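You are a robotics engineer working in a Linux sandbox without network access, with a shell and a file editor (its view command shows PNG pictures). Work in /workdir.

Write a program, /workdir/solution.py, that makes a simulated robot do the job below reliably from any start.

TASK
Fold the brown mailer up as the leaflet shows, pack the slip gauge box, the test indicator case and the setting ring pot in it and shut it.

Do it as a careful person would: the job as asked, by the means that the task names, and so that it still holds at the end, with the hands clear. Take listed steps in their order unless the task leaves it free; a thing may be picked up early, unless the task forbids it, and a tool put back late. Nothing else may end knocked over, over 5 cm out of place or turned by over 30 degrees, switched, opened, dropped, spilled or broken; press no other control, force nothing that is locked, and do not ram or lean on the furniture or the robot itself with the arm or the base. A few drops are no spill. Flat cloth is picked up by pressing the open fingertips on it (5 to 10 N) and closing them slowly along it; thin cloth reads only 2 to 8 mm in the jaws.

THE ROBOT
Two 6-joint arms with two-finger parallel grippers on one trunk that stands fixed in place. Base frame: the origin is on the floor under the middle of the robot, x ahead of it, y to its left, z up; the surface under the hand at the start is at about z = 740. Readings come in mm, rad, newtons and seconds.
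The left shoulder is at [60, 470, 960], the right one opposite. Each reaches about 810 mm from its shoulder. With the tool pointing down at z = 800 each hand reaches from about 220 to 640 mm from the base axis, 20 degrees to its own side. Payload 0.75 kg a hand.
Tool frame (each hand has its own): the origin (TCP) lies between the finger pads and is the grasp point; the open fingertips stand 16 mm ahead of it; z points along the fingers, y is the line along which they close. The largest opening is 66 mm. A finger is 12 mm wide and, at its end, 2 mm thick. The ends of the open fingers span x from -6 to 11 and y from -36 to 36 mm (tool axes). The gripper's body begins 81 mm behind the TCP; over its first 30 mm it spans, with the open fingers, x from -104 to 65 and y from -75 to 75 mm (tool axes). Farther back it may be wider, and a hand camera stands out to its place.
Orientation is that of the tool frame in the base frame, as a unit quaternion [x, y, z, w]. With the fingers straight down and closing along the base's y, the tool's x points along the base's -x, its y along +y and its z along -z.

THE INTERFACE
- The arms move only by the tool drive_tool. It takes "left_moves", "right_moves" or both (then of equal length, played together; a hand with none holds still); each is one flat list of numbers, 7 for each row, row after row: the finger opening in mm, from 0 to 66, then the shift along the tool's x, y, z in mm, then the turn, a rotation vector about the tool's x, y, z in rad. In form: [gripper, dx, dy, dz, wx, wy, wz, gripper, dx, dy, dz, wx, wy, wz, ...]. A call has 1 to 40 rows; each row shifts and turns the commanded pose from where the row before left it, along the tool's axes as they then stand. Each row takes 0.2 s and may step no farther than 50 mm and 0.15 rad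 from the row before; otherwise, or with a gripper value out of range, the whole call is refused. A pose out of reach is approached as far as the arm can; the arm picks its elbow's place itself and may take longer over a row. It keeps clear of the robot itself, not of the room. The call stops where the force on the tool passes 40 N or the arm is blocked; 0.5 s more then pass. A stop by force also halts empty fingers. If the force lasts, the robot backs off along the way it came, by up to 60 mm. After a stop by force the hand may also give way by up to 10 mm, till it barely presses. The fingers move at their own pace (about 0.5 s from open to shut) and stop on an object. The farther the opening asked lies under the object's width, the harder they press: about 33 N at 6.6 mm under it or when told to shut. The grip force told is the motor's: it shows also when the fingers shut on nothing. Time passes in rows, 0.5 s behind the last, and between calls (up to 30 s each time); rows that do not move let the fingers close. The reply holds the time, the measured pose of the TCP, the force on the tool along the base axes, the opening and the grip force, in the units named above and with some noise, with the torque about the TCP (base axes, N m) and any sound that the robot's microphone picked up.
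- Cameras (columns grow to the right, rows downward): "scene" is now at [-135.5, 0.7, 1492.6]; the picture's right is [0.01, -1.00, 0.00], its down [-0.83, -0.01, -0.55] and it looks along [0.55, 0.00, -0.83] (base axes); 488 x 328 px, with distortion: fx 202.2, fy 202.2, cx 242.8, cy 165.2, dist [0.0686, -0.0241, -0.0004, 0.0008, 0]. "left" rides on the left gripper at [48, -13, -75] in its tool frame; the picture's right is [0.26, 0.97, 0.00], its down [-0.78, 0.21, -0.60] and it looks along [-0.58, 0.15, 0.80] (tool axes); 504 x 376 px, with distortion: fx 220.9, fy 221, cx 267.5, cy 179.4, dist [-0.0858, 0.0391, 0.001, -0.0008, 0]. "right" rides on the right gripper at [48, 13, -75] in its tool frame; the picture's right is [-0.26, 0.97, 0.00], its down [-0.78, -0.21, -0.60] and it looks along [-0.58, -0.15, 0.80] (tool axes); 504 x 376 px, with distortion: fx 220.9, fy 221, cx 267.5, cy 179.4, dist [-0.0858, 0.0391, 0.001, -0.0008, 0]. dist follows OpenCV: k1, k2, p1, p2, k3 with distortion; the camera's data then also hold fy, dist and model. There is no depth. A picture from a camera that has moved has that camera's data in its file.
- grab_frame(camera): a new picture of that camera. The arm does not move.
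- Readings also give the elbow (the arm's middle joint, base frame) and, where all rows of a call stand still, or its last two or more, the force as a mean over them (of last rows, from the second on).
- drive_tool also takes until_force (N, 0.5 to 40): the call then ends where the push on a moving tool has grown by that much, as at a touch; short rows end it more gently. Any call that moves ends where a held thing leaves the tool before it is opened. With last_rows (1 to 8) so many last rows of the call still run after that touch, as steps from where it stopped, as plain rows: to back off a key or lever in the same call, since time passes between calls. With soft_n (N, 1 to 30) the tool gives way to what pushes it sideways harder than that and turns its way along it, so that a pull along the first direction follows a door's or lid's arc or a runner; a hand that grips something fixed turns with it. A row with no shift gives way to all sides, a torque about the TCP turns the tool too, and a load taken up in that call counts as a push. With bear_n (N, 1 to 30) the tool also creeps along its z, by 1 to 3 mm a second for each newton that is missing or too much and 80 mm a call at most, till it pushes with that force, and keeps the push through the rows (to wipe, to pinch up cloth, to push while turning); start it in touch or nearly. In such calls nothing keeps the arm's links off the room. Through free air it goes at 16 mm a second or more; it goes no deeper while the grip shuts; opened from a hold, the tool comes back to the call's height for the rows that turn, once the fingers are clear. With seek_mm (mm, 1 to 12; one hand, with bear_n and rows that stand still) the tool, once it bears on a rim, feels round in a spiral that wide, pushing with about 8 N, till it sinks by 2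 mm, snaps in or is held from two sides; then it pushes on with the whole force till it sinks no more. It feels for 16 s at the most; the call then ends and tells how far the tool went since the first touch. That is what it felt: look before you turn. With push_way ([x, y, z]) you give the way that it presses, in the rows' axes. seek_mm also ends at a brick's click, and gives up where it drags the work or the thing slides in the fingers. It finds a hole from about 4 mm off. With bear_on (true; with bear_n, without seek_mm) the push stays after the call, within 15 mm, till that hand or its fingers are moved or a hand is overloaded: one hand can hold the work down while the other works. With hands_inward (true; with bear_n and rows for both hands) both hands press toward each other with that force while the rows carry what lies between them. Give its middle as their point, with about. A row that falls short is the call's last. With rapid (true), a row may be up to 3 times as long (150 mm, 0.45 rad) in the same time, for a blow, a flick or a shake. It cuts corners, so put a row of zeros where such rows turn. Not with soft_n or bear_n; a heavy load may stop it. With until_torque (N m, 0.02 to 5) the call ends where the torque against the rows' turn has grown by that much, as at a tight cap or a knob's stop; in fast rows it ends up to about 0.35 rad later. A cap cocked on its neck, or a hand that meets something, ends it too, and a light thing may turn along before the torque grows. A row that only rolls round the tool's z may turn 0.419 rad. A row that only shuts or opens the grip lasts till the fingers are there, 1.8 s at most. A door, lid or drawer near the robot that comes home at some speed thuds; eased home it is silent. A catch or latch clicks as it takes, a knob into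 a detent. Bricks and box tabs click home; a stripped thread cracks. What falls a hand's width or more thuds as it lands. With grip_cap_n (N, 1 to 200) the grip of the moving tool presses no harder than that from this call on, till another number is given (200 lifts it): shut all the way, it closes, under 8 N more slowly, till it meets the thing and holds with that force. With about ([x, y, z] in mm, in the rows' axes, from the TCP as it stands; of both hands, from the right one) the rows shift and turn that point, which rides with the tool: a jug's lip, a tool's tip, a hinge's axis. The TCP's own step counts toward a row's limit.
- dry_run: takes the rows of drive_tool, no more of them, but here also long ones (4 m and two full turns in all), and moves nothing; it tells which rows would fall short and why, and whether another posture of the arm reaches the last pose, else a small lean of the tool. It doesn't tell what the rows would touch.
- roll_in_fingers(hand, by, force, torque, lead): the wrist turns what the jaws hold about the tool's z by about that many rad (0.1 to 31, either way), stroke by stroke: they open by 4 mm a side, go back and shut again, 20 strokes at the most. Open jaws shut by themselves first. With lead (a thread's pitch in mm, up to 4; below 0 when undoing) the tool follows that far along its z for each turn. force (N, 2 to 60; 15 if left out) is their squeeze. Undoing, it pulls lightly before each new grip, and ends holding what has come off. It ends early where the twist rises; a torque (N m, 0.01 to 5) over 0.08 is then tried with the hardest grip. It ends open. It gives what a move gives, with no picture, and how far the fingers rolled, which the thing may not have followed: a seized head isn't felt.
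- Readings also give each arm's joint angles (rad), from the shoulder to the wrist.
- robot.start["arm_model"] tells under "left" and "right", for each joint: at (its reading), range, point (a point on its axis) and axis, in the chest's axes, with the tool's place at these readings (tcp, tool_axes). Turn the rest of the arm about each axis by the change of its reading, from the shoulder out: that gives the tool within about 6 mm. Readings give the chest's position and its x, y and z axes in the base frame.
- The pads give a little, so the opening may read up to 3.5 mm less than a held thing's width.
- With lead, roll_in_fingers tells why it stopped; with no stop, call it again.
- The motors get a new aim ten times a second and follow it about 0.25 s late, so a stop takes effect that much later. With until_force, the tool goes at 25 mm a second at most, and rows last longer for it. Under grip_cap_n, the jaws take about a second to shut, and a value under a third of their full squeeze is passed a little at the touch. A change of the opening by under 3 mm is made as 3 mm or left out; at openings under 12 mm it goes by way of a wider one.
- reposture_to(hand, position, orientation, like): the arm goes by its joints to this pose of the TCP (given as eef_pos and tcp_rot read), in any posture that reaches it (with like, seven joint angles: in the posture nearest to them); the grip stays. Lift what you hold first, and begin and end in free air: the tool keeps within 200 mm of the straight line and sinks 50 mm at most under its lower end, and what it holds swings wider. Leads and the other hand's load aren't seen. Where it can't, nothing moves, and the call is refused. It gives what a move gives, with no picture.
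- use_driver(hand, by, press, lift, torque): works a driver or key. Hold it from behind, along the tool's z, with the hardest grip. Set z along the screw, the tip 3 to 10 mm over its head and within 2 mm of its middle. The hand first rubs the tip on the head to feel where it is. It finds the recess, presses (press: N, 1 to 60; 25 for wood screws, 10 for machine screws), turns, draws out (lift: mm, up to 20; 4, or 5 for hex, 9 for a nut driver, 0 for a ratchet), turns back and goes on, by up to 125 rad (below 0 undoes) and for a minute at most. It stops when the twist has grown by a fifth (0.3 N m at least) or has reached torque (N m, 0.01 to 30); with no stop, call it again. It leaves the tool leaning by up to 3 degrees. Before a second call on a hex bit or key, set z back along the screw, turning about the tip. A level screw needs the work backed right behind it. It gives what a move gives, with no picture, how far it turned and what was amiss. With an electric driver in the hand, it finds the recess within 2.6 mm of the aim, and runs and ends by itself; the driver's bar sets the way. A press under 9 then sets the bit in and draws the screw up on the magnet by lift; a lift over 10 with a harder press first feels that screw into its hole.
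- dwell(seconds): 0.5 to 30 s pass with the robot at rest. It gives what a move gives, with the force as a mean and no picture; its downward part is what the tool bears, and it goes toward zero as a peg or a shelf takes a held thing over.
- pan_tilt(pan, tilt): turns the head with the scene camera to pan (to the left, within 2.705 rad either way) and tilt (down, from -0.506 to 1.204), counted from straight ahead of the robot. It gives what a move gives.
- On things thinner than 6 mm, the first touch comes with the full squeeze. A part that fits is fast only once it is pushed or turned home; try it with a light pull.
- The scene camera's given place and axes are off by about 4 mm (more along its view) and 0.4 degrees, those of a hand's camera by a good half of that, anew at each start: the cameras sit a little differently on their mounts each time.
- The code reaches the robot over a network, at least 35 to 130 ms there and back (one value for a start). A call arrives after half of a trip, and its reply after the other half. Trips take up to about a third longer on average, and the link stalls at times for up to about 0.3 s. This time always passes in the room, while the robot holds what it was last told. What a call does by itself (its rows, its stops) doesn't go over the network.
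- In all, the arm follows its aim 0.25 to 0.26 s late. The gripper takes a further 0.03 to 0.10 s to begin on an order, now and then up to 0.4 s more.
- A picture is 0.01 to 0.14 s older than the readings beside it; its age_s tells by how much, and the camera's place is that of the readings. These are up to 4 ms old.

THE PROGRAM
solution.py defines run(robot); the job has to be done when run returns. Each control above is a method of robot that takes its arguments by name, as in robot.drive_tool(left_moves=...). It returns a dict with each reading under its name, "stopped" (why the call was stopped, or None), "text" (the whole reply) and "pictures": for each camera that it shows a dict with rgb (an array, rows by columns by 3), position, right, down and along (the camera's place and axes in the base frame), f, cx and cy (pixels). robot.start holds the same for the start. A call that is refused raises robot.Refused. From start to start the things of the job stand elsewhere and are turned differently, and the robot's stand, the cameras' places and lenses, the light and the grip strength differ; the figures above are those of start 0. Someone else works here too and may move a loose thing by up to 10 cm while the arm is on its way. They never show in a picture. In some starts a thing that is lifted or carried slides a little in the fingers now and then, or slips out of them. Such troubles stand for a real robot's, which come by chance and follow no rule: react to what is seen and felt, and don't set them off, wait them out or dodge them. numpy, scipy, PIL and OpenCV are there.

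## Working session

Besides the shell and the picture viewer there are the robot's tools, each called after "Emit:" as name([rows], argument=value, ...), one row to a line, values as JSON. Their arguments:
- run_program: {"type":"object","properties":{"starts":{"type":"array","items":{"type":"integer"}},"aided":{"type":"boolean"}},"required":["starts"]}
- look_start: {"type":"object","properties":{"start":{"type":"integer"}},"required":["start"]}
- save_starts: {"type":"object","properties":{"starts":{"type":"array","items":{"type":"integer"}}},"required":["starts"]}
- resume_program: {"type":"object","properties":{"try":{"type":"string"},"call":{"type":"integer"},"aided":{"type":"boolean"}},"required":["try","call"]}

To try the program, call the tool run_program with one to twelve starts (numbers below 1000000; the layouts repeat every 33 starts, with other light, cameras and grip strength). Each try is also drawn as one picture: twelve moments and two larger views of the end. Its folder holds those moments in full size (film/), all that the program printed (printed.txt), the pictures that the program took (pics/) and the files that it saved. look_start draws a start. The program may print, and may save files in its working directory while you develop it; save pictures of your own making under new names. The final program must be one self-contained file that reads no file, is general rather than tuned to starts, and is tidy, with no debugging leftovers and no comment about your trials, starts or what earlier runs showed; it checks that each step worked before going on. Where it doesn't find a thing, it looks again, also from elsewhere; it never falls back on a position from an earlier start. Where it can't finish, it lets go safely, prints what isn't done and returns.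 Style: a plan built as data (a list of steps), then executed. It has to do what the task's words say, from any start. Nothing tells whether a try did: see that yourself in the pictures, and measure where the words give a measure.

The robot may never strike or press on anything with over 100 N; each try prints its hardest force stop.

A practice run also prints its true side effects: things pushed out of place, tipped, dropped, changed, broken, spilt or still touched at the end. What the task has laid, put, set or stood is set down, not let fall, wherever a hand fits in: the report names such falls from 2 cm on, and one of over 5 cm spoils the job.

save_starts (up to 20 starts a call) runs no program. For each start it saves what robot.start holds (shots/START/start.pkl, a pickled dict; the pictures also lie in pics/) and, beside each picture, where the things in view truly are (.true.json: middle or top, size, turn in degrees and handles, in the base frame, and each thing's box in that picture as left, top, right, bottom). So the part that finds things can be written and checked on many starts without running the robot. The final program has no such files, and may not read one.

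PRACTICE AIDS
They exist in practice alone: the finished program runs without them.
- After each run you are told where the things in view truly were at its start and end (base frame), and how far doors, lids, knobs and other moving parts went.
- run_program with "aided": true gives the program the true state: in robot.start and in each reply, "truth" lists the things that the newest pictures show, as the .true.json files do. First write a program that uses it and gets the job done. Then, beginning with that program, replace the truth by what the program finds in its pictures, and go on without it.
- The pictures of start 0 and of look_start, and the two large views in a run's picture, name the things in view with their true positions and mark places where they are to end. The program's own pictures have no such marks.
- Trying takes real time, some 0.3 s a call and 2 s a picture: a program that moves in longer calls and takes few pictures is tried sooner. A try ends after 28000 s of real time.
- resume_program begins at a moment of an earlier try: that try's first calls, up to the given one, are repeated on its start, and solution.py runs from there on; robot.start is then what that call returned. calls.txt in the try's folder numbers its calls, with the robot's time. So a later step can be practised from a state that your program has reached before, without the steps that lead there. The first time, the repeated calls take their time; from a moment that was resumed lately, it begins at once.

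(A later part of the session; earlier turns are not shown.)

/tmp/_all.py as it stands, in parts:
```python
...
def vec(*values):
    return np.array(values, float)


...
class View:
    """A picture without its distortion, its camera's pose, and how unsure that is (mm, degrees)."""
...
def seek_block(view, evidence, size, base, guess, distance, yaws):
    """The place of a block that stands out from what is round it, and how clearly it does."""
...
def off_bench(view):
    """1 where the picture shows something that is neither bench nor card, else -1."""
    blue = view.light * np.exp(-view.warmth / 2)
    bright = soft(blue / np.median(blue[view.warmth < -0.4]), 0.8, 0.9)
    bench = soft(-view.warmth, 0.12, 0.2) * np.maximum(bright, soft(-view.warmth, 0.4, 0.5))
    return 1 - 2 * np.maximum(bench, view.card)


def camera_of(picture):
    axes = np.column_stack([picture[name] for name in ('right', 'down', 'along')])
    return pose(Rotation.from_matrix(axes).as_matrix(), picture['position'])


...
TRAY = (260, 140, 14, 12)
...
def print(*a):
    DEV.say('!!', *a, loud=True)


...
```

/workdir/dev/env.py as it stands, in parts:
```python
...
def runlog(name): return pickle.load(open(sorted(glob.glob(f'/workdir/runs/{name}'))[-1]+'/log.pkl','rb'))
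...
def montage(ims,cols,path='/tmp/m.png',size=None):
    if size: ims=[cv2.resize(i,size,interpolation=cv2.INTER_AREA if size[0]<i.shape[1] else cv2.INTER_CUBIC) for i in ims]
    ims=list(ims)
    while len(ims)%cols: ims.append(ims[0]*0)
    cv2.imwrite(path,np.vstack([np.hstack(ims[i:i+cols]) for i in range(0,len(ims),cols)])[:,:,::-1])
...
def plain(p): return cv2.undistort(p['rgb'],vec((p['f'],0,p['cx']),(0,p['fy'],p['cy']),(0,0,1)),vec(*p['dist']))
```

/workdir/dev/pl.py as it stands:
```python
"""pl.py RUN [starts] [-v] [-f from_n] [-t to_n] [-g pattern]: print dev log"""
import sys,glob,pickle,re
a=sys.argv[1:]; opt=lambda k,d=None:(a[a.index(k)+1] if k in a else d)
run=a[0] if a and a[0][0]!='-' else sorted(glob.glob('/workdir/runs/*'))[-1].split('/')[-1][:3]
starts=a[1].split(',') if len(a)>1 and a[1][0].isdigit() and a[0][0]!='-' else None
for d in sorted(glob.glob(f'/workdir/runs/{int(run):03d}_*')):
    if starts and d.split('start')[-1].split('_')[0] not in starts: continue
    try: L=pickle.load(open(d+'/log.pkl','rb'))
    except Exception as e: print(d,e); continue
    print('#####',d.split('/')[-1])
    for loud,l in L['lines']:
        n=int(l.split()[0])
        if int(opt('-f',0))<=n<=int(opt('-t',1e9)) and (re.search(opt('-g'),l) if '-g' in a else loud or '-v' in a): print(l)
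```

```bash
cd /workdir; python3 dev/pl.py 71 3,6,31,28 -t 240 | cut -c1-170; cat runs/071_start6/printed.txt | head; ls runs/071_start6
```

```text
##### 071_start28
0 == find the things  t=0
5 == get to know the arms  t=7
55 adjust n 16 rms 0.73 [ 0.8  0.3 -0.1 -2.7  0.6 -1.6] [ 0.5 -0.1 -0.1 -0.2  0.3  4.5] [-2.2  2.7 -0.5]
62 look [ 387.1 -108.7  -93.5] err [ 0.3 -0.4  0.1] [88. 94. 90.]  | err 
62 == slide the tray aside  t=90
64 tray [432.7 252.7  73.5] 0.74 [437.0, 250.0, 747.0]
74 tray [392.3 415.3  88.5] 0.63 [395.0, 415.0, 747.0]
80 look [ 387.  -108.6  -93.5] err [ 0.2 -0.3  0.1] [88. 94. 90.]  | err 
80 == slide the blank between the hands  t=119
93 look [ 414.2  -48.5 -148.6] err [ 0.4 -0.2  0.9] [85. 89. 93.]  | err 
93 == get to know the arms at the site  t=138
143 adjust n 32 rms 0.86 [ 0.8  0.2  0.1 -2.7  0.5 -1.7] [ 0.4 -0.  -0.2 -0.1  0.3  4.4] [-2.   2.3  0.3]
150 look [ 414.2  -48.8 -148.7] err [ 0.5 -0.5  0.9] [87. 89. 94.]  | err 
150 == break the front and back creases  t=218
161 seesaw 24 22.9
175 look [ 415.2  -50.1 -148.4] err [ 0.5 -0.8  0.2] [83. 94. 90.] F=40 B=24 | err 
175 == stand the back wall up  t=262
192 look [ 415.4  -49.6 -148.6] err [-0.4 -0.3 -0. ] [81. 98. 90.] F=40 B=96 lbe=-38 rbe=-38 | err 
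192 == turn the box to face the robot  t=297
210 look [406.2 -84.9 -90.2] err [ 0.5 -0.6  0.3] [90. 97. 88.] F=48 B=90 lbe=-38 rbe=-38 | err 
210 == fold the left ears in  t=324
239 look [400.3 -85.  -90.2] err [ 0.6 -0.7  0.4] [93. 98. 87.] F=53 B=85 lfe=91 lbe=90 rbe=-38 | err 
239 == fold the right ears in  t=392
##### 071_start3
0 == find the things  t=0
5 == get to know the arms  t=7
39 adjust n 10 rms 0.72 [ 0.5 -0.   0.1  0.1  0.2  1.9] [-0.7  0.  -0.   0.7  3.1 -5.4] [-9.5 -1.2  0.1]
46 look [ 351.6 -371.6  -95.9] err [ 1.1 -1.4 -0. ] [95. 99. 93.]  | err 
46 == slide the tray aside  t=85
48 tray [439.7   7.7 176. ] 0.76 [446.0, 7.0, 747.0]
58 tray [350.  320.  178.5] 0.52 [357.0, 322.0, 747.0]
64 look [ 351.6 -371.7  -95.9] err [ 1.1 -1.5 -0.1] [95. 99. 91.]  | err 
64 == slide the blank between the hands  t=117
76 look [ 387.  -213.8  -97.7] err [ 1.5 -0.6 -0.8] [93. 86. 89.]  | err 
76 == slide the blank between the hands 1 t=133
82 !! slide the blank between the hands: stopped in row 29 (left hand): the force on the tool passed its limit at 41 N (the readings are from after the stop)
97 look [ 344.1  -52.6 -144.6] err [ 1.6 -0.4 -0.7] [97. 90. 93.]  | err 
97 == slide the blank between the hands 2 t=160
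110 look [ 399.6  -46.6 -155.7] err [ 3.1 -0.4 -0.9] [97. 89. 93.]  | err 
110 == get to know the arms at the site  t=178
160 adjust n 26 rms 0.82 [ 0.4 -0.2  0.3 -0.1  0.4  2. ] [-0.9  0.3 -0.1  0.7  3.  -5.5] [-6.3 -2.1 -0.8]
167 look [ 399.9  -47.5 -155.8] err [ 3.4 -1.3 -0.9] [96. 94. 93.]  | err 
167 == break the front and back creases  t=257
178 seesaw 24 23.5
192 look [ 401.2  -49.2 -155.9] err [ 2.7 -2.  -0. ] [93. 95. 88.] F=41 B=24 | err 
192 == stand the back wall up  t=300
209 look [ 402.3  -47.3 -156.6] err [ 3.8 -1.1 -0.8] [94. 94. 80.] F=41 B=95 lbe=-36 rbe=-36 | err 
209 == turn the box to face the robot  t=335
227 look [403.9 -85.5 -90.1] err [ 3.4 -1.3 -0.2] [93. 92. 87.] F=48 B=89 lbe=-35 rbe=-35 | err 
227 == fold the left ears in  t=362
##### 071_start31
0 == find the things  t=0
5 == get to know the arms  t=6
55 adjust n 16 rms 0.85 [ 0.   0.7 -0.4 -2.9  2.2  2.4] [-0.6 -0.3 -0.1  3.8 -0.7  3.5] [ 1.8  7.3 -0.1]
62 look [ 473.7 -239.5  129. ] err [0.9 0.2 0. ] [84. 92. 93.]  | err 
62 == slide the tray aside  t=92
64 tray [535.3  63.7   6.5] 0.72 [533.0, 52.0, 747.0]
74 tray [397.  362.3   0. ] 0.51 [398.0, 355.0, 747.0]
80 look [ 473.5 -239.3  129. ] err [0.7 0.4 0. ] [84. 90. 93.]  | err 
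80 == slide the blank between the hands  t=125
93 look [ 469.6 -181.3  150.5] err [-0.2  0.4  0.6] [88. 84. 92.]  | err 
93 == slide the blank between the hands 1 t=143
106 look [ 475.   -56.8 -172.9] err [-1.8  0.9  0.2] [89. 85. 85.]  | err 
106 == slide the blank between the hands 2 t=164
119 look [ 446.1  -38.6 -159.6] err [-1.6  0.1  0.4] [87. 85. 92.]  | err 
119 == slide the blank between the hands 3 t=181
132 look [ 418.5  -36.5 -154. ] err [-1.3  0.2  0.1] [85. 83. 91.]  | err 
132 == get to know the arms at the site  t=199
182 adjust n 32 rms 0.99 [ 0.   0.7 -0.5 -2.9  2.2  2.4] [-0.7 -0.2 -0.1  3.8 -0.8  3.4] [ 1.1  6.9 -0.1]
189 look [ 419.2  -37.  -154. ] err [-0.6 -0.3  0. ] [86. 93. 92.]  | err 
189 == break the front and back creases  t=280
200 seesaw 24 23.8
214 look [ 420.8  -38.5 -153.6] err [-0.9 -0.8  0.5] [83. 91. 87.] F=42 B=24 | err 
214 == stand the back wall up  t=323
231 look [ 421.3  -37.6 -154. ] err [-0.5 -1.   0. ] [84. 90. 84.] F=42 B=93 lbe=-32 rbe=-32 | err 
231 == turn the box to face the robot  t=359
##### 071_start6
0 == find the things  t=0
5 == get to know the arms  t=7
54 adjust n 15 rms 0.71 [-0.2 -0.2 -0.3  1.8 -1.5  0.1] [ 0.3  0.2 -0.2 -2.6  0.8 -2. ] [-0.8 -3.4  0. ]
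61 look [ 311.9 -317.  -107.1] err [ 0.6 -1.5 -0.1] [93. 92. 88.]  | err 
61 == slide the tray aside  t=112
63 tray [316.   19.3  -4.5] 0.59 [358.0, 19.0, 747.0]
73 tray [362.  303.3  -3. ] 0.47 [363.0, 313.0, 747.0]
79 look [ 312.  -317.  -107.1] err [ 0.8 -1.5 -0.1] [93. 92. 88.]  | err 
79 == slide the tray aside 1 t=141
81 tray [362.  303.3  -3. ] 0.47 [363.0, 313.0, 747.0]
91 tray [317.7 303.3   0. ] 0.43 [316.0, 313.0, 747.0]
97 look [ 312.1 -316.8 -107.1] err [ 0.8 -1.3 -0.1] [94. 92. 88.]  | err 
97 == slide the blank between the hands  t=167
109 look [ 358.3 -171.4 -110.5] err [ 2.  -1.  -0.5] [87. 88. 87.]  | err 
109 == slide the blank between the hands 1 t=183
122 look [ 371.3  -50.5 -138. ] err [ 3.1 -1.1 -0.1] [92. 90. 94.]  | err 
122 == slide the blank between the hands 2 t=203
135 look [ 390.7  -17.7 -147.3] err [ 3.4 -0.2 -0.3] [97. 89. 94.]  | err 
135 == get to know the arms at the site  t=221
185 adjust n 31 rms 0.76 [-0.2 -0.4  0.   1.8 -1.6  0.1] [ 0.3  0.3 -0.3 -2.6  0.8 -2. ] [ 2.  -3.5 -0.3]
192 look [ 390.4  -17.6 -147.3] err [ 3.2 -0.1 -0.3] [96. 88. 94.]  | err 
192 == break the front and back creases  t=300
203 seesaw 24 23.9
217 look [ 390.8  -18.9 -147.1] err [ 2.5 -0.5 -0.1] [88. 86. 86.] F=39 B=26 | err 
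217 == stand the back wall up  t=344
234 look [ 391.2  -18.4 -147.5] err [ 3.  -1.  -0.5] [92. 88. 82.] F=39 B=96 lbe=-40 rbe=-40 | err 
234 == turn the box to face the robot  t=383
238 !! turn the box to face the robot: the front wall is not between the fingers
calls.txt
film
film.png
log.pkl
pics
printed.txt
solution.py
```

View /workdir/runs/071_start6/film.png

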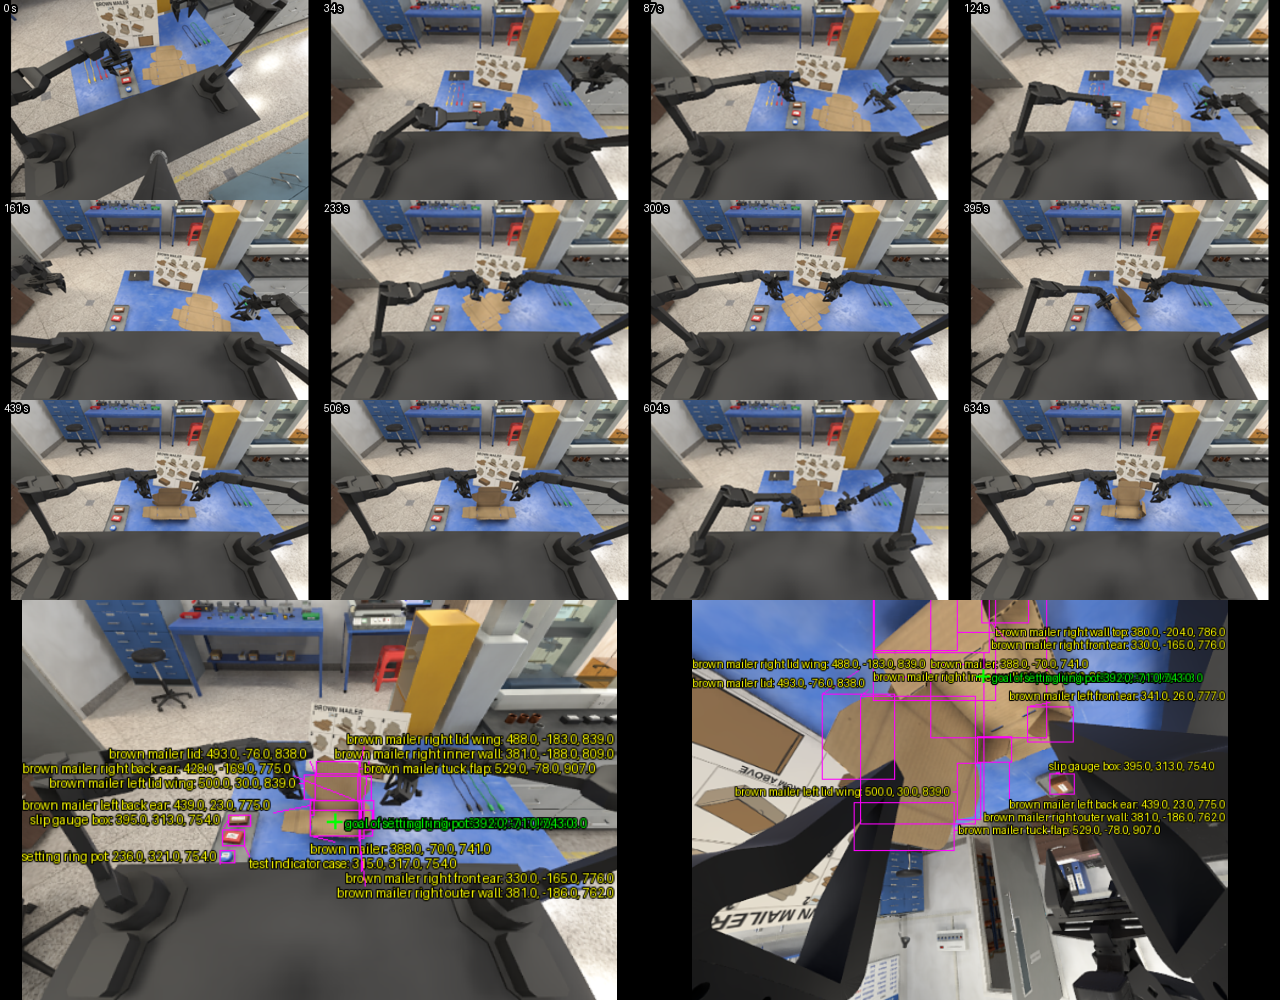

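```bash
cd /workdir; cat > /tmp/a.py <<'E'
exec(open('/workdir/dev/env.py').read())
ims=[]
for r in ('071_start6','071_start31','071_start3'):
    L=runlog(r); p=L['pics'][0]; v=View(p,camera_of(p),(2,.2)); o=off_bench(v)
    t=p['truth']['outgoing tray']; print(t)
    ims+=[plain(p)[110:300,100:340], np.uint8(np.dstack([o*120+128]*3))[110:300,100:340]]
montage(ims,2,size=(600,475))
E
python3 /tmp/a.py
```

```text
{'name': 'outgoing tray', 'centre': [358.0, 19.0, 747.0], 'size': [140.0, 260.0, 14.0], 'yaw': -95.0, 'tilt': 0, 'foot_top_z': [740.0, 754.0]}Traceback (most recent call last):
  File "/tmp/a.py", line 5, in <module>
    t=p['truth']['outgoing tray']; print(t)
      ~~~~~~~~~~^^^^^^^^^^^^^^^^^
KeyError: 'outgoing tray'
```

View /tmp/m.png

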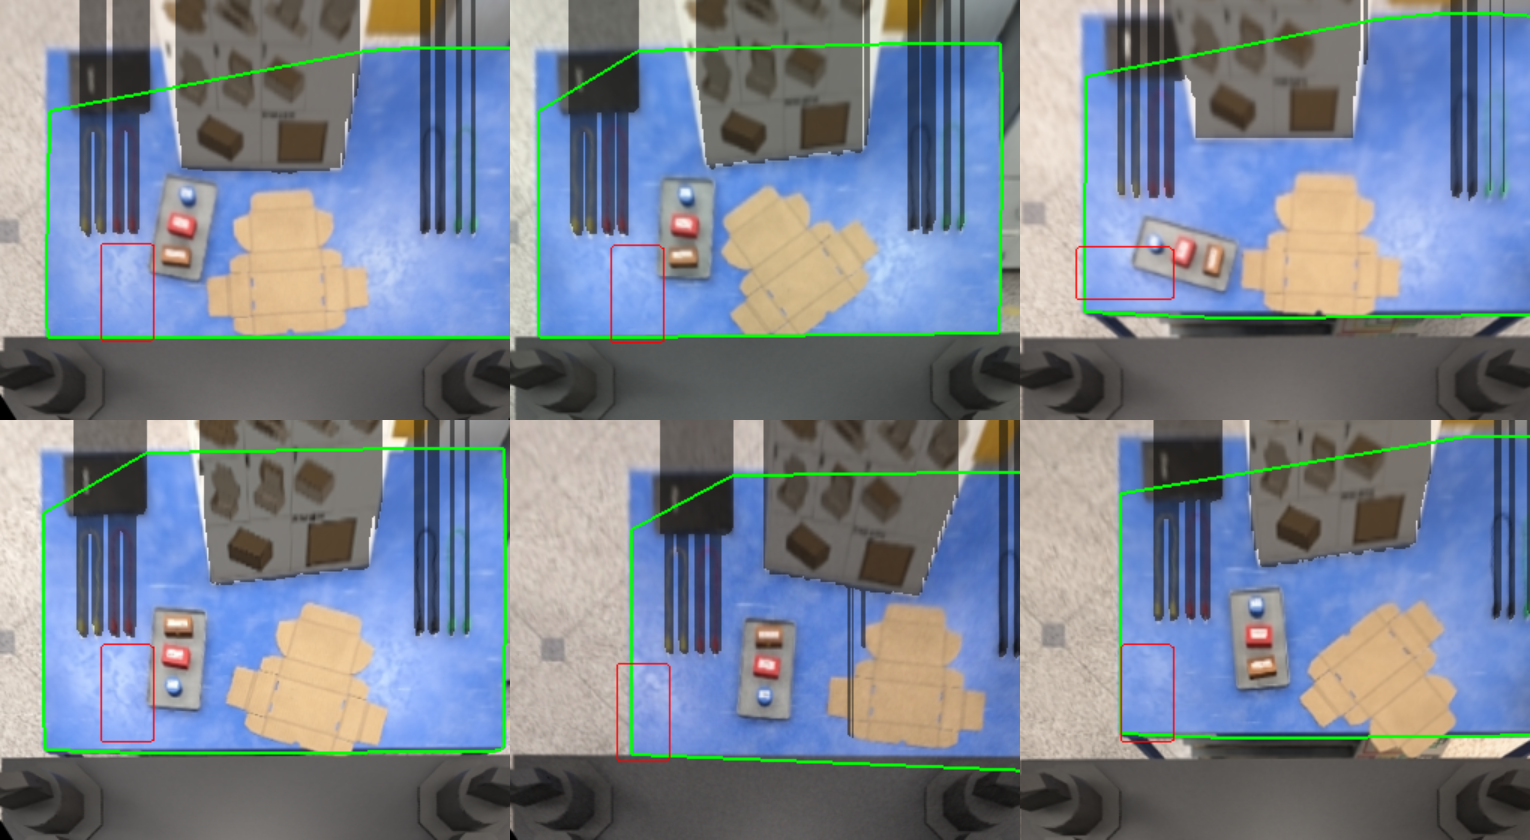

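```bash
cd /workdir; cat > /tmp/a.py <<'E'
exec(open('/workdir/dev/env.py').read())
ims=[]
for r in ('071_start6','071_start31','071_start3'):
    L=runlog(r); p=L['pics'][0]; v=View(p,camera_of(p),(2,.2)); o=off_bench(v)
    tray,c=seek_block(v, o, TRAY, 0, vec(400, 150), 260, range(0, 180, 8)); print(tray,c,p['truth'].get('outgoing tray'))
    ims+=[plain(p)[110:260,100:340], np.uint8(np.dstack([o*120+128]*3))[110:260,100:340]]
montage(ims,2,size=(600,375))
E
python3 /tmp/a.py
```

```text
[276.3  26.3  -3. ] 0.6116808 {'name': 'outgoing tray', 'centre': [358.0, 19.0, 747.0], 'size': [140.0, 260.0, 14.0], 'yaw': -95.0, 'tilt': 0, 'foot_top_z': [740.0, 754.0]}
[528.3  59.    5. ] 0.7097036 None
[449.   12.3 176. ] 0.75478524 {'name': 'outgoing tray', 'centre': [446.0, 7.0, 747.0], 'size': [140.0, 260.0, 14.0], 'yaw': -94.0, 'tilt': 0, 'foot_top_z': [740.0, 754.0]}
```

View /tmp/m.png

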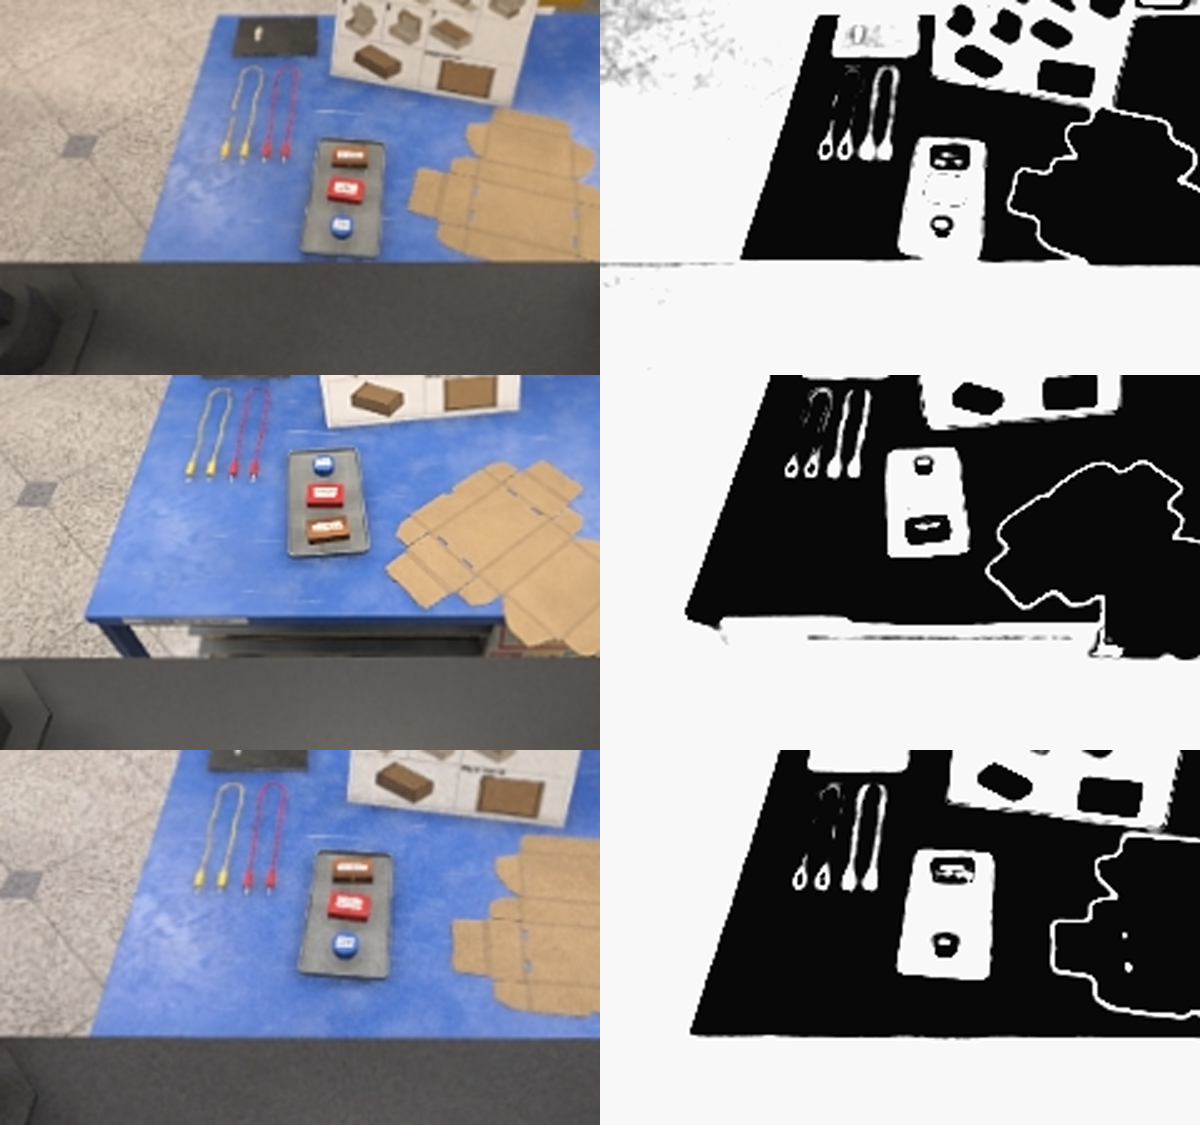

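```bash
cd /workdir; cat > /tmp/a.py <<'E'
exec(open('/workdir/dev/env.py').read())
for r,ns in (('071_start3',range(79,84)),('071_start14',range(83,88))):
    L=runlog(r)
    for n,name,k,rep,*_ in L['log']:
        if n in ns:
            tr={t['name']:t for t in rep.get('truth',[])}.get('brown mailer',{})
            print(n,name,[len(v)//7 for v in k.values() if isinstance(v,list)],rep.get('left_eef_pos'),rep.get('left_wrist_force'),rep.get('right_eef_pos'),rep.get('right_wrist_force'),tr.get('centre'),tr.get('yaw'),rep.get('stopped'))
    ps=[p for p in L['pics'] if ns[0]<=p['n']<=ns[-1]+3]
    if r=='071_start3': ims=[]
    ims+=[cv2.resize(p['rgb'],(504,376)) for p in ps if p['n']>ns[2]][:3]
montage(ims,3)
E
python3 /tmp/a.py; python3 dev/pl.py 71 14 -t 120 | cut -c1-150
```

```text
79 grab_frame [] None None None None [395.0, -212.0, 741.0] -97.0 None
80 drive_tool [2, 2] [329.4, -83.8, 767.3] [-1.1, 1.0, 2.0] [550.9, -341.5, 764.3] [-2.6, -0.8, 1.6] [395.0, -212.0, 741.0] -97.0 None
81 drive_tool [4, 4] [328.4, -85.4, 762.0] [0.3, -1.8, 11.9] [553.8, -341.4, 759.9] [-1.6, -1.6, 17.6] [396.0, -212.0, 742.0] -97.0 None
82 drive_tool [31, 31] [441.0, 89.0, 759.1] [1.7, 0.6, 2.4] [351.2, -246.7, 759.7] [3.2, 1.3, 2.7] [353.0, -50.0, 742.0] -144.0 stopped in row 29 (left hand): the force on the tool passed its limit at 41 N (the readings are from after the stop); the commanded pose is now the measured one
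83 grab_frame [] None None None None [352.0, -50.0, 742.0] -144.0 None
83 grab_frame [] None None None None [339.0, -64.0, 741.0] -86.0 None
84 drive_tool [2, 2] [321.5, 57.6, 774.2] [0.3, -0.6, 0.8] [513.8, -153.8, 763.6] [-0.9, -1.2, 0.9] [339.0, -64.0, 741.0] -86.0 None
85 drive_tool [4, 4] [321.2, 59.2, 765.4] [-0.6, -2.4, 11.0] [515.1, -153.0, 758.0] [4.0, 2.9, 13.0] [340.0, -64.0, 741.0] -86.0 None
86 drive_tool [25, 25] [530.4, 2.7, 764.3] [5.9, -5.3, 2.1] [377.6, -243.2, 757.8] [0.8, 0.4, -0.3] [426.0, -77.0, 742.0] -138.0 stopped in row 25 (right hand): the force on the tool passed its limit at 43 N (the readings are from after the stop); the commanded pose is now the measured one
87 grab_frame [] None None None None [426.0, -77.0, 742.0] -138.0 None
##### 071_start14
0 == find the things  t=0
5 == get to know the arms  t=7
55 adjust n 16 rms 0.72 [-1.5  0.2 -0.   2.5  2.   1.5] [-0.6 -0.  -0.1  2.7 -0.5  1.9] [-0.   2.9 -0.1]
62 look [339.2 -60.9 -86.1] err [0.2 0.2 0. ] [96. 87. 89.]  | err 
62 == slide the tray aside  t=91
64 tray [502.7 217.7 169.5] 0.75 [502.0, 211.0, 747.0]
74 tray [340. 360. 180.] 0.68 [340.0, 354.0, 747.0]
80 look [339.2 -61.  -86.1] err [0.3 0.1 0. ] [96. 87. 87.]  | err 
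80 == slide the blank between the hands  t=119
86 !! slide the blank between the hands: stopped in row 25 (right hand): the force on the tool passed its limit at 43 N (the readings are from after t
101 look [ 425.3  -74.1 -137. ] err [0.3 0.1 0. ] [94. 96. 84.]  | err 
101 == slide the blank between the hands 1 t=145
114 look [ 400.7  -35.7 -154.2] err [ 0.7  0.5 -0.2] [94. 91. 94.]  | err 
114 == get to know the arms at the site  t=163
```

View /tmp/m.png

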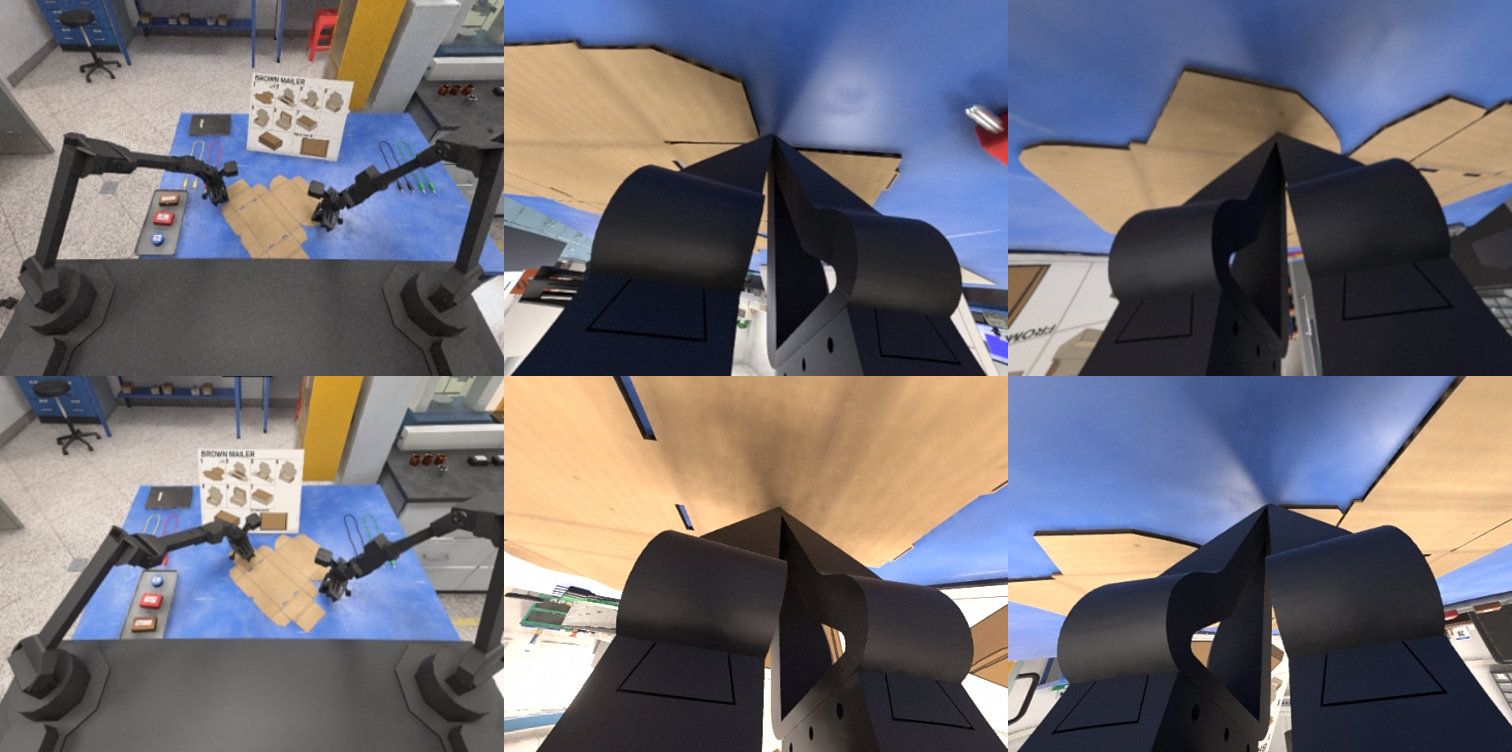

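```bash
cd /workdir; python3 dev/pl.py 71 28 -v -f 239 -t 300 | cut -c1-170; python3 dev/pl.py 71 6 -v -f 217 -t 275 | cut -c1-170;  python3 dev/pl.py 71 -g ' ear [lr]' | cut -c1-150
```

```text
##### 071_start28
239 look [400.3 -85.  -90.2] err [ 0.6 -0.7  0.4] [93. 98. 87.] F=53 B=85 lfe=91 lbe=90 rbe=-38 | err 
239 == fold the right ears in  t=392
243  front l -51,-65,16 e2,9,3 F-2,0,4 g2.2 box-1,-5,-0 t0 F=77 B=85 lfe=91 lbe=90
247  carried l -51,-56,18 e2,0,2 F-3,-2,2 g2.2 box0,1,-1 t1 F=89 B=85 lfe=91 lbe=90
251  ear r 60,-29,20 e-2,-0,0 F-0,4,-3 g0.0 box-2,-1,-1 t0 F=90 B=85 lfe=90 lbe=90 rbe=-38
253  rest r 140,-26,19 e-1,2,-1 F-0,2,-3 g0.0 box-2,-1,-1 t0 F=90 B=85 lfe=90 lbe=90 rbe=-38
256  ear r 63,31,22 e1,1,-0 F2,-3,1 g0.0 box-2,-1,-1 t0 F=90 B=83 lfe=90 lbe=90 rbe=148
258  rest r 141,30,21 e0,1,-1 F0,-2,2 g0.0 box-2,-1,-1 t0 F=90 B=83 lfe=90 lbe=90 rbe=88
268 look [400.8 -83.  -90.1] err [ 1.  -0.7  0.5] [94. 96. 91.] F=53 B=84 lfe=90 lbe=90 rfe=90 rbe=88 | err 
268 == roll the right wall and lock it  t=459
272  front l -52,-63,17 e1,12,4 F-0,2,4 g2.2 box-1,-2,-0 t0 F=77 B=84 lfe=90 lbe=90 rfe=90
276  carried l -51,-54,17 e2,2,1 F3,2,4 g2.2 box2,3,-2 t0 F=90 B=84 lfe=90 lbe=90 rfe=90
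279  square r 76,69,53 e6,10,7 F0,7,2 g0.0 box-1,1,-2 t0 F=89 B=48 L=-4 lfe=90 lbe=90 rfe=90 rbe=83 rw=-3
283  tilt l -54,-55,31 e1,1,1 F5,4,-2 g2.2 box0,2,-1 t7 F=85 B=62 lfe=90 lbe=90 lo=4 rfe=90
286  under r 198,3,5 e4,3,-2 F2,-3,1 g0.0 box-2,2,-1 t0 F=90 B=63 lfe=90 lbe=90 rfe=90 rbe=71 ro=9 rt=5 ri=4
287  stood r 103,-1,88 e-2,-1,-1 F3,-3,2 g35.6 box-2,2,-1 t0 F=90 lfe=90 lbe=90 rfe=90 rbe=92 ro=90 rt=12 ri=10
288  rolled r 89,1,47 e-8,1,10 F3,-6,16 g55.8 box-2,2,-1 t0 F=90 lfe=90 lbe=90 rfe=98 rbe=94 ro=91 rt=27 ri=90
290 !! roll the right wall and lock it: stopped in row 4 (right hand): the force on the tool passed its limit at 44 N (the readings are from after the stop)
290  trouble l -57,-51,17 e0,0,0 F0,-0,1 g2.2 box-8,9,2 t0 F=89 B=63 lfe=90 lbe=90 rfe=92 rbe=92 ro=90 rt=22 ri=94
290  trouble r 73,14,46 e0,0,0 F-2,1,4 g47.2 box-8,9,2 t0 F=89 B=63 lfe=90 lbe=90 rfe=92 rbe=92 ro=90 rt=22 ri=94
##### 071_start6
217 look [ 390.8  -18.9 -147.1] err [ 2.5 -0.5 -0.1] [88. 86. 86.] F=39 B=26 | err 
217 == stand the back wall up  t=344
222  hold l -167,-12,8 e-2,3,5 F-1,2,29 g0.0 box2,-2,0 t0 F=39 B=26
223  under r -65,234,69 e-0,-4,-0 F-3,2,-3 g0.0 box2,-2,0 t0 F=39 B=27
224  130 r -64,18,42 e1,-10,4 F5,2,7 g0.0 box2,-2,0 t0 F=39 B=136
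225  top r -65,12,35 e-0,-4,14 F18,10,30 g0.0 box1,-3,0 t0 F=39 B=145 L=2 lbe=-14
226  held r -65,5,22 e0,-11,1 F-1,2,14 g0.0 box1,-3,0 t0 F=39 B=162 L=2 lbe=-76 rbe=-76
234 look [ 391.2  -18.4 -147.5] err [ 3.  -1.  -0.5] [92. 88. 82.] F=39 B=96 lbe=-40 rbe=-40 | err 
234 == turn the box to face the robot  t=383
238 !! turn the box to face the robot: the front wall is not between the fingers
238  trouble l -51,-71,17 e1,10,6 F-1,4,5 g5.9 box2,-7,1 t0 F=67 B=95 lbe=-40
238  trouble r 115,103,214 e2,0,-1 F-2,-1,-1 g66.1 box2,-7,1 t0 F=67 B=95 lbe=-40
252 look [ 395.6   -5.1 -150.5] err [ 3.4 -0.6 -0.5] [90. 92. 83.] F=39 B=90 lbe=-38 rbe=-39 | err 
252 == turn the box to face the robot 1 t=410
256  front l -52,-70,19 e0,11,7 F-0,4,7 g3.1 box2,-8,2 t0 F=72 B=90 lbe=-38
260  carried l -51,-55,19 e1,1,3 F-3,-1,6 g2.3 box1,-1,0 t0 F=90 B=89 lbe=-38
270 look [384.9 -86.3 -90. ] err [ 2.7 -0.8 -0. ] [89. 91. 91.] F=48 B=89 lbe=-38 rbe=-39 | err 
270 == fold the left ears in  t=439
274  front r 52,-67,17 e-1,10,5 F4,2,7 g2.7 box-2,-6,-1 t0 F=74 B=89 rbe=-39
##### 071_start14
243  ear l -60,-32,19 e2,-3,-1 F-3,-1,2 g0.0 box-1,-1,1 t0 F=91 B=90 lfe=154 lbe=-37
248  ear l -65,32,19 e-3,4,0 F-2,-3,2 g0.0 box-1,-1,1 t0 F=91 B=85 lfe=91 lbe=151
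272  ear r 62,-30,21 e-0,-0,1 F0,3,-2 g0.0 box2,-2,-1 t0 F=91 B=85 lfe=91 lbe=91 rfe=151 rbe=-37
277  ear r 62,31,20 e0,1,-2 F2,-3,2 g0.0 box1,-2,-1 t0 F=91 B=86 lfe=91 lbe=91 rfe=90 rbe=152
##### 071_start26
248  ear l -60,-32,20 e1,-2,-0 F-3,-2,2 g0.0 box-0,-0,0 t0 F=90 B=87 lfe=155 lbe=-30
253  ear l -62,32,20 e-0,3,-1 F-2,-2,2 g0.0 box-0,-0,0 t0 F=90 B=84 lfe=91 lbe=150
277  ear r 61,-29,20 e-1,0,-0 F-0,4,-3 g0.0 box-1,-0,-1 t0 F=90 B=84 lfe=91 lbe=90 rfe=150 rbe=-30
282  ear r 62,33,22 e-0,2,0 F2,-3,3 g0.0 box-1,-0,-1 t0 F=90 B=82 lfe=91 lbe=90 rfe=89 rbe=150
##### 071_start28
222  ear l -59,-31,21 e3,-2,1 F-2,-2,2 g0.0 box-2,-0,0 t0 F=91 B=90 lfe=154 lbe=-38
227  ear l -62,31,22 e-0,3,2 F-2,-3,1 g0.0 box-1,-1,0 t0 F=91 B=85 lfe=91 lbe=152
251  ear r 60,-29,20 e-2,-0,0 F-0,4,-3 g0.0 box-2,-1,-1 t0 F=90 B=85 lfe=90 lbe=90 rbe=-38
256  ear r 63,31,22 e1,1,-0 F2,-3,1 g0.0 box-2,-1,-1 t0 F=90 B=83 lfe=90 lbe=90 rbe=148
##### 071_start3
239  ear l -61,-30,20 e1,-1,0 F-2,0,3 g0.0 box-3,-2,1 t0 F=90 B=89 lfe=154 lbe=-35
244  ear l -63,32,20 e-2,3,0 F-2,-3,2 g0.0 box-3,-2,1 t0 F=90 B=86 lfe=91 lbe=150
268  ear r 62,-31,20 e0,-2,-0 F-0,2,-3 g0.0 box-1,-4,0 t0 F=91 B=86 lfe=91 lbe=90 rfe=152 rbe=-35
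273  ear r 64,32,21 e3,1,-0 F3,-3,1 g0.0 box-1,-4,0 t0 F=91 B=84 lfe=91 lbe=90 rfe=90 rbe=148
##### 071_start31
261  ear l -59,-32,19 e3,-3,-1 F-3,-2,2 g0.0 box1,2,-0 t0 F=91 B=88 lfe=154 lbe=-32
266  ear l -63,32,19 e-1,2,-1 F-2,-3,2 g0.0 box1,1,-0 t0 F=91 B=84 lfe=91 lbe=150
290  ear r 61,-29,20 e-1,1,0 F-0,3,-3 g0.0 box-0,1,-1 t0 F=91 B=84 lfe=91 lbe=90 rfe=151 rbe=-32
295  ear r 63,33,23 e1,2,1 F2,-2,2 g0.0 box-1,-0,-1 t0 F=91 B=83 lfe=91 lbe=90 rfe=90 rbe=152
##### 071_start6
282  ear l -62,-29,20 e-1,1,0 F-4,-1,2 g0.0 box-3,1,0 t0 F=89 B=89 lfe=158 lbe=-38
287  ear l -63,33,22 e-2,3,2 F-2,-3,1 g0.0 box-3,1,0 t0 F=89 B=85 lfe=93 lbe=146
311  ear r 59,-30,20 e-3,-1,-0 F-0,3,-3 g0.0 box-3,-3,0 t0 F=90 B=85 lfe=93 lbe=87 rbe=-39
316  ear r 63,32,21 e2,2,-0 F1,-4,2 g0.0 box-3,-3,0 t0 F=90 B=85 lfe=93 lbe=87 rbe=150
```

```bash
cd /workdir; python3 dev/pl.py 71 -g 'look' -f 296 | grep -v 'lo=90' | cut -c1-200; python3 dev/pl.py 70 -g 'look' -f 290 | grep -v 'lo=90'| cut -c1-200; cat dev/fk.py dev/fk_extra.py dev/grid.py
```

```text
##### 071_start14
322 look [408.8 -86.3 -89.1] err [ 1.8 -0.2 -0.1] [87. 89. 83.] F=90 B=88 lfe=91 lbe=90 rfe=90 rbe=90 ro=90 rt=80 ri=99 | err 
##### 071_start26
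338 look [397.5 -84.4 -89.8] err [ 0.9 -0.7  0. ] [ 94. 100.  90.] F=83 B=90 lfe=91 lbe=89 rfe=90 rbe=90 ro=90 rt=78 ri=101 | err 
##### 071_start28
305 look [411.4 -76.4 -92.5] err [-0.3 -0.1  0. ] [ 87. 100.  91.] F=53 B=64 lfe=90 lbe=90 rfe=81 rbe=87 ro=50 rt=24 ri=54 | err 
##### 071_start3
322 look [409.5 -70.1 -93.9] err [ 3.  -1.9 -0. ] [85. 93. 91.] F=53 B=65 lfe=91 lbe=90 rfe=83 rbe=87 ro=50 rt=24 ri=55 | err 
##### 071_start31
307 look [401.4 -83.7 -89.8] err [-0.4 -0.   0.2] [92. 94. 79.] F=53 B=83 lfe=91 lbe=90 rfe=90 rbe=91 | err 
344 look [414.5 -61.7 -94.1] err [-0.3 -1.  -0. ] [86. 95. 87.] F=53 B=64 lfe=91 lbe=90 rfe=84 rbe=86 ro=50 rt=24 ri=57 | err 
##### 071_start6
299 look [381.5 -83.5 -89.8] err [ 2.2 -1.1  0.2] [86. 92. 89.] F=52 B=85 lfe=93 lbe=87 rbe=-39 | err 
328 look [378.5 -84.9 -90.2] err [ 2.3 -1.5 -0.2] [92. 90. 85.] F=52 B=86 lfe=93 lbe=87 rfe=89 rbe=90 | err 
365 look [389.5 -74.7 -93.5] err [ 2.3 -1.2 -0.5] [81. 94. 89.] F=52 B=63 lfe=93 lbe=87 rfe=82 rbe=87 ro=50 rt=24 ri=54 | err ri=3
##### 070_start14
295 look [421.3 -87.7 -90.8] err [1.7 0.6 0.3] [90. 84. 89.] F=50 B=84 lfe=92 lbe=88 rfe=91 rbe=87 | err 
327 look [425.5 -88.  -90.7] err [1.9 0.3 0.4] [88. 91. 85.] F=88 B=88 lfe=92 lbe=88 rfe=90 rbe=90 ro=90 rt=80 ri=99 | err 
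##### 070_start26
294 look [457.2 -92.1 -87.8] err [ 0.4 -0.3 -0. ] [88. 94. 94.] F=50 B=83 lfe=87 lbe=-22 rbe=-21 | err 
312 look [421.7 -85.6 -90.1] err [ 0.8 -0.8 -0.3] [88. 92. 96.] F=51 B=82 lfe=87 lbe=-22 rbe=-21 | err 
334 look [441.8 -86.7 -88.9] err [ 0.   0.1 -0.2] [89. 90. 93.] F=51 B=80 lfe=87 lbe=83 rbe=-21 | err 
352 look [419.5 -83.4 -89. ] err [ 0.7 -0.6 -0.2] [87. 93. 95.] F=51 B=80 lfe=87 lbe=83 rbe=-21 | err 
379 look [435.1 -83.1 -88.6] err [ 1.3 -0.3  0.2] [85. 90. 94.] F=51 B=78 lfe=87 lbe=83 rfe=90 rbe=87 | err 
397 look [421.1 -83.2 -88.3] err [ 1.3 -0.4 -0.5] [86. 94. 96.] F=51 B=79 lfe=87 lbe=83 rfe=90 rbe=87 | err 
430 look [434.5 -84.6 -89.2] err [ 0.7 -0.8 -0.4] [86. 95. 96.] F=51 B=84 lfe=87 lbe=83 rfe=89 rbe=87 ro=51 rt=42 ri=65 | err 
##### 070_start28
##### 070_start3
##### 070_start31
##### 070_start9
295 look [415.9 -86.2 -90.7] err [ 0.8 -0.4  0.2] [90. 86. 93.] F=50 B=85 lfe=93 lbe=85 rfe=92 rbe=89 | err 
327 look [419.6 -88.  -90.1] err [ 1.5 -1.2 -0.3] [90. 90. 91.] F=88 B=88 lfe=93 lbe=85 rfe=90 rbe=90 ro=90 rt=80 ri=100 | err 
"""offline dry run of solution.py from saved starts: fk.py START... ; vision is faked after the survey"""
import sys,pickle,json,glob,numpy as np,os
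ns={}; exec(compile(open('/workdir/solution.py').read(),'/workdir/solution.py','exec'),ns); globals().update({k:v for k,v in ns.items() if k[0]!='_' and k!='print'})
class Fake:
    class Refused(Exception): pass
    def __init__(s,n):
        s.start=pickle.load(open(f'/workdir/shots/{n}/start.pkl','rb')); s.true={t['name']:t for c in ('left','right','scene') for t in json.load(open(f'/workdir/shots/{n}/pics/000_{c}.true.json'))['things']}
        s.pic=s.start['pictures']['scene']
        for f in glob.glob(f'/workdir/runs/*_start{n}/log.pkl')[::-1]:
            if f.split('/')[-2]>='069':
                L=pickle.load(open(f,'rb'))
                if L['pics'] and L['pics'][0]['cam']=='scene' and L['pics'][0]['n']<8: s.pic=L['pics'][0]; break
        s.rig=Rig(s); s.q={a.name:a.reading() for a in s.rig.arms}; s.T={a.name:a.forward(a.reading()) for a in s.rig.arms}; s.g={'left':66,'right':66}; s.t=0; s.worst={}; s.job=None
    def rep(s):
        r=dict(s.start,stopped=None,text='heard: click',time_s=round(s.t,1))
        for a in s.rig.arms:
            h=a.name; q=a.solve(s.T[h],s.q[h])
            if q is None: raise RuntimeError('cmd unreachable')
            if np.abs(q-s.q[h]).max()>.5: DEV.say('JUMP',h,q,s.q[h],loud=True)
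            s.q[h]=q; r[h+'_joint angles']=np.insert(q,2,0); r[h+'_eef_pos']=s.T[h][:3,3]; r[h+'_grip_width']=max(s.g[h],s.held)
        return r
    held=2.5
    def check(s):
        B=[a.balls(s.q[a.name],s.g[a.name]) for a in s.rig.arms]; A=np.vstack(B); c=A[:,:3]
        d=dict(stand=(np.hypot(np.maximum(c[:,0]-165,0),np.maximum(c[:,2]-850,0))-A[:,3]).min(),arms=(norm(B[0][:,None,:3]-B[1][:,:3])-B[0][:,None,3]-B[1][:,3]).min(),
               bench=min((b[8:,2]-b[8:,3]).min() for b in B)-BENCH,lim=100*min(a.margin(s.q[a.name]) for a in s.rig.arms))
        if s.job.leaflet is not None: d['leaf']=(s.job.leaflet_distance(c)-A[:,3]).min()
        for k,v in d.items():
            if v<min(s.worst.get((DEV.tag,k),99),4): s.worst[DEV.tag,k]=v
    def drive_tool(s,**k):
        R={h:np.reshape(k.get(h+'_moves',[]),(-1,7)) for h in ('left','right')}
        for i in range(max(map(len,R.values()))):
            for h in R:
                if len(R[h]):
                    row=R[h][i]; assert np.linalg.norm(row[1:4])<=50 and np.linalg.norm(row[4:])<=0.15,(h,row)
                    s.T[h]=s.T[h]@twist(row[4:],row[1:4]); s.g[h]=row[0]
            s.rep(); s.check()
        s.t+=.5+max(len(v) for a,v in k.items() if 'moves' in a)/35
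        return s.rep()
    def reposture_to(s,hand,position,orientation,like):
        s.T[hand]=pose(Rotation.from_quat(orientation).as_matrix(),position); s.q[hand]=np.delete(np.array(like),2); s.t+=3; return s.rep()
    def grab_frame(s,camera): s.t+=.3; return dict(text='',pictures={camera:s.pic if camera=='scene' else s.start['pictures'][camera]})
    def dwell(s,seconds): s.t+=seconds; return s.rep()
    def __getattr__(s,n): return lambda **k: s.rep()
def look(job,creases=()):
    for a in job.arms: job.withdraw(a)
    return [None]*3
def cal(job): job.rounds.append(job.place)
Job.look=look; Job.glance=lambda *a,**k:None; ns['find_tray']=lambda *a:None; ns['cover']=lambda *a:0
ns['PLAN'][:]=[p._replace(act=cal) if p.act==Job.calibrate else p for p in PLAN]
DEV.angles=lambda f=0:dict(back=24); DEV.before=lambda *a:None; DEV.save=lambda:None; DEV.trouble=lambda j:None
_i=Job.__init__
def init(j,r): _i(j,r); r.job=j
Job.__init__=init
if os.path.exists('/workdir/dev/fk_extra.py'): exec(open('/workdir/dev/fk_extra.py').read())
v='-v' in sys.argv
for n in [int(a) for a in sys.argv[1:] if a!='-v'] or range(33):
    DEV.__init__(); F=Fake(n); run(F); j=F.job
    print(n,'t %.0f'%F.t,'leaf',j.leaflet,'tray',j.tray_home,j.tray_away,'drags',sum('== slide the blank' in l for _,l in DEV.lines),{k[0][-12:]+':'+k[1]:round(x) for k,x in F.worst.items()})
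    for loud,l in DEV.lines:
        if v and loud or '!!' in l and 'is folded' not in l or 'JUMP' in l or 'Trace' in l: print('    ',l)

def _fi(job,item,view,guess,distance):
    k={'slip':-80,'test':0,'sett':80}[item.name[:4]]; return vec(*apply(on_bench(*job.tray),(k,0,0))[:2],job.tray[2]+90)
ns['find_item']=_fi; Job.view=(lambda v:lambda s,arm=None: v(s) if arm is None else None)(Job.view)
_p=ns['pack']
def pack_(job,item):
    DEV.truth[item.name]=dict(centre=(0,0,0),yaw=0); job.rig.robot.held=item.size[1]-1
    try: _p(job,item)
    finally: job.rig.robot.held=2.5
ns['pack']=pack_
"""grid.py: feasibility of steps over the site tolerances"""
import sys,traceback; args=sys.argv[1:]; sys.argv=['x']
exec(open('/workdir/dev/fk.py').read().split("v='-v'")[0])
def trial(depth,site,d,acts,angles={},notes=()):
    DEV.__init__(); F=Fake(14); j=Job(F); j.leaflet=vec(*depth); j.clutter=distance_map(j.leaflet_distance(MAP)==0); j.rig.obstacles=[j.mailer_distance,j.leaflet_distance]; j.tray=j.tray_home=vec(390,360,0)
    j.place=site(j)+d; j.angles.update(angles); j.notes=set(notes); DEV.rig=j.rig; F.held=2.5
    for a in j.arms: a.jump(a.solve(aim((330,300*a.side,1020),15*a.side,85)))
    for nm,f in acts:
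        DEV.tag=nm
        try: j.look(); f(j)
        except Setback as e:
            tb=[x for x in traceback.extract_tb(e.__traceback__) if x.filename.endswith('solution.py') and x.name not in ('move','commands','travel','route','follow','<lambda>','both')]
            print(depth,d,nm,e,[(x.name,x.line[:70]) for x in tb[-1:]]); break
    w={k[0]+':'+k[1]:round(x) for k,x in F.worst.items() if x<{'lim':3,'bench':-8}.get(k[1],1)}
    if w: print(depth,d,w)
    for _,l in DEV.lines:
        if 'JUMP' in l: print(l)
W=dict(front=52,back=88); WALLS=dict(front=89,back=89,**{f'{s} {p}':90 for s in ('left','right') for p in ('front ear','back ear','outer','top','inner')})
D=lambda r,t:[vec(x,y,w) for x,y in ((r,0),(-r,0),(0,r),(0,-r)) for w in (-t,t)]
if 'flat' in args:
    for depth in ((645,-145,-16),(665,-175,16),(635,-255,-4),(670,5,-2),(800,0,0)):
        for d in D(14,5): trial(depth,flat_site,d,[('open',open_up),('back',raise_back),('turn',lambda j:carry(j,wall_site))])
if 'wall' in args:
    for depth in ((645,-145,-16),(665,-175,16)):
        for d in D(45,10): trial(depth,wall_site,d,[('el',lambda j:fold_ears(j,-1)),('er',lambda j:fold_ears(j,1)),('wr',lambda j:(j.angles.update(back=80),roll_wall(j,1))),('wl',lambda j:roll_wall(j,-1))],W)
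if 'pack' in args:
    for d in D(18,6): trial((645,-145,-16),packing_site,d,[*((i.name[:4],lambda j,i=i:pack_(j,i)) for i in ITEMS),('tuck',fold_tuck),('wings',fold_wings),('shut',shut_lid)],WALLS,['left wall','right wall'])
```

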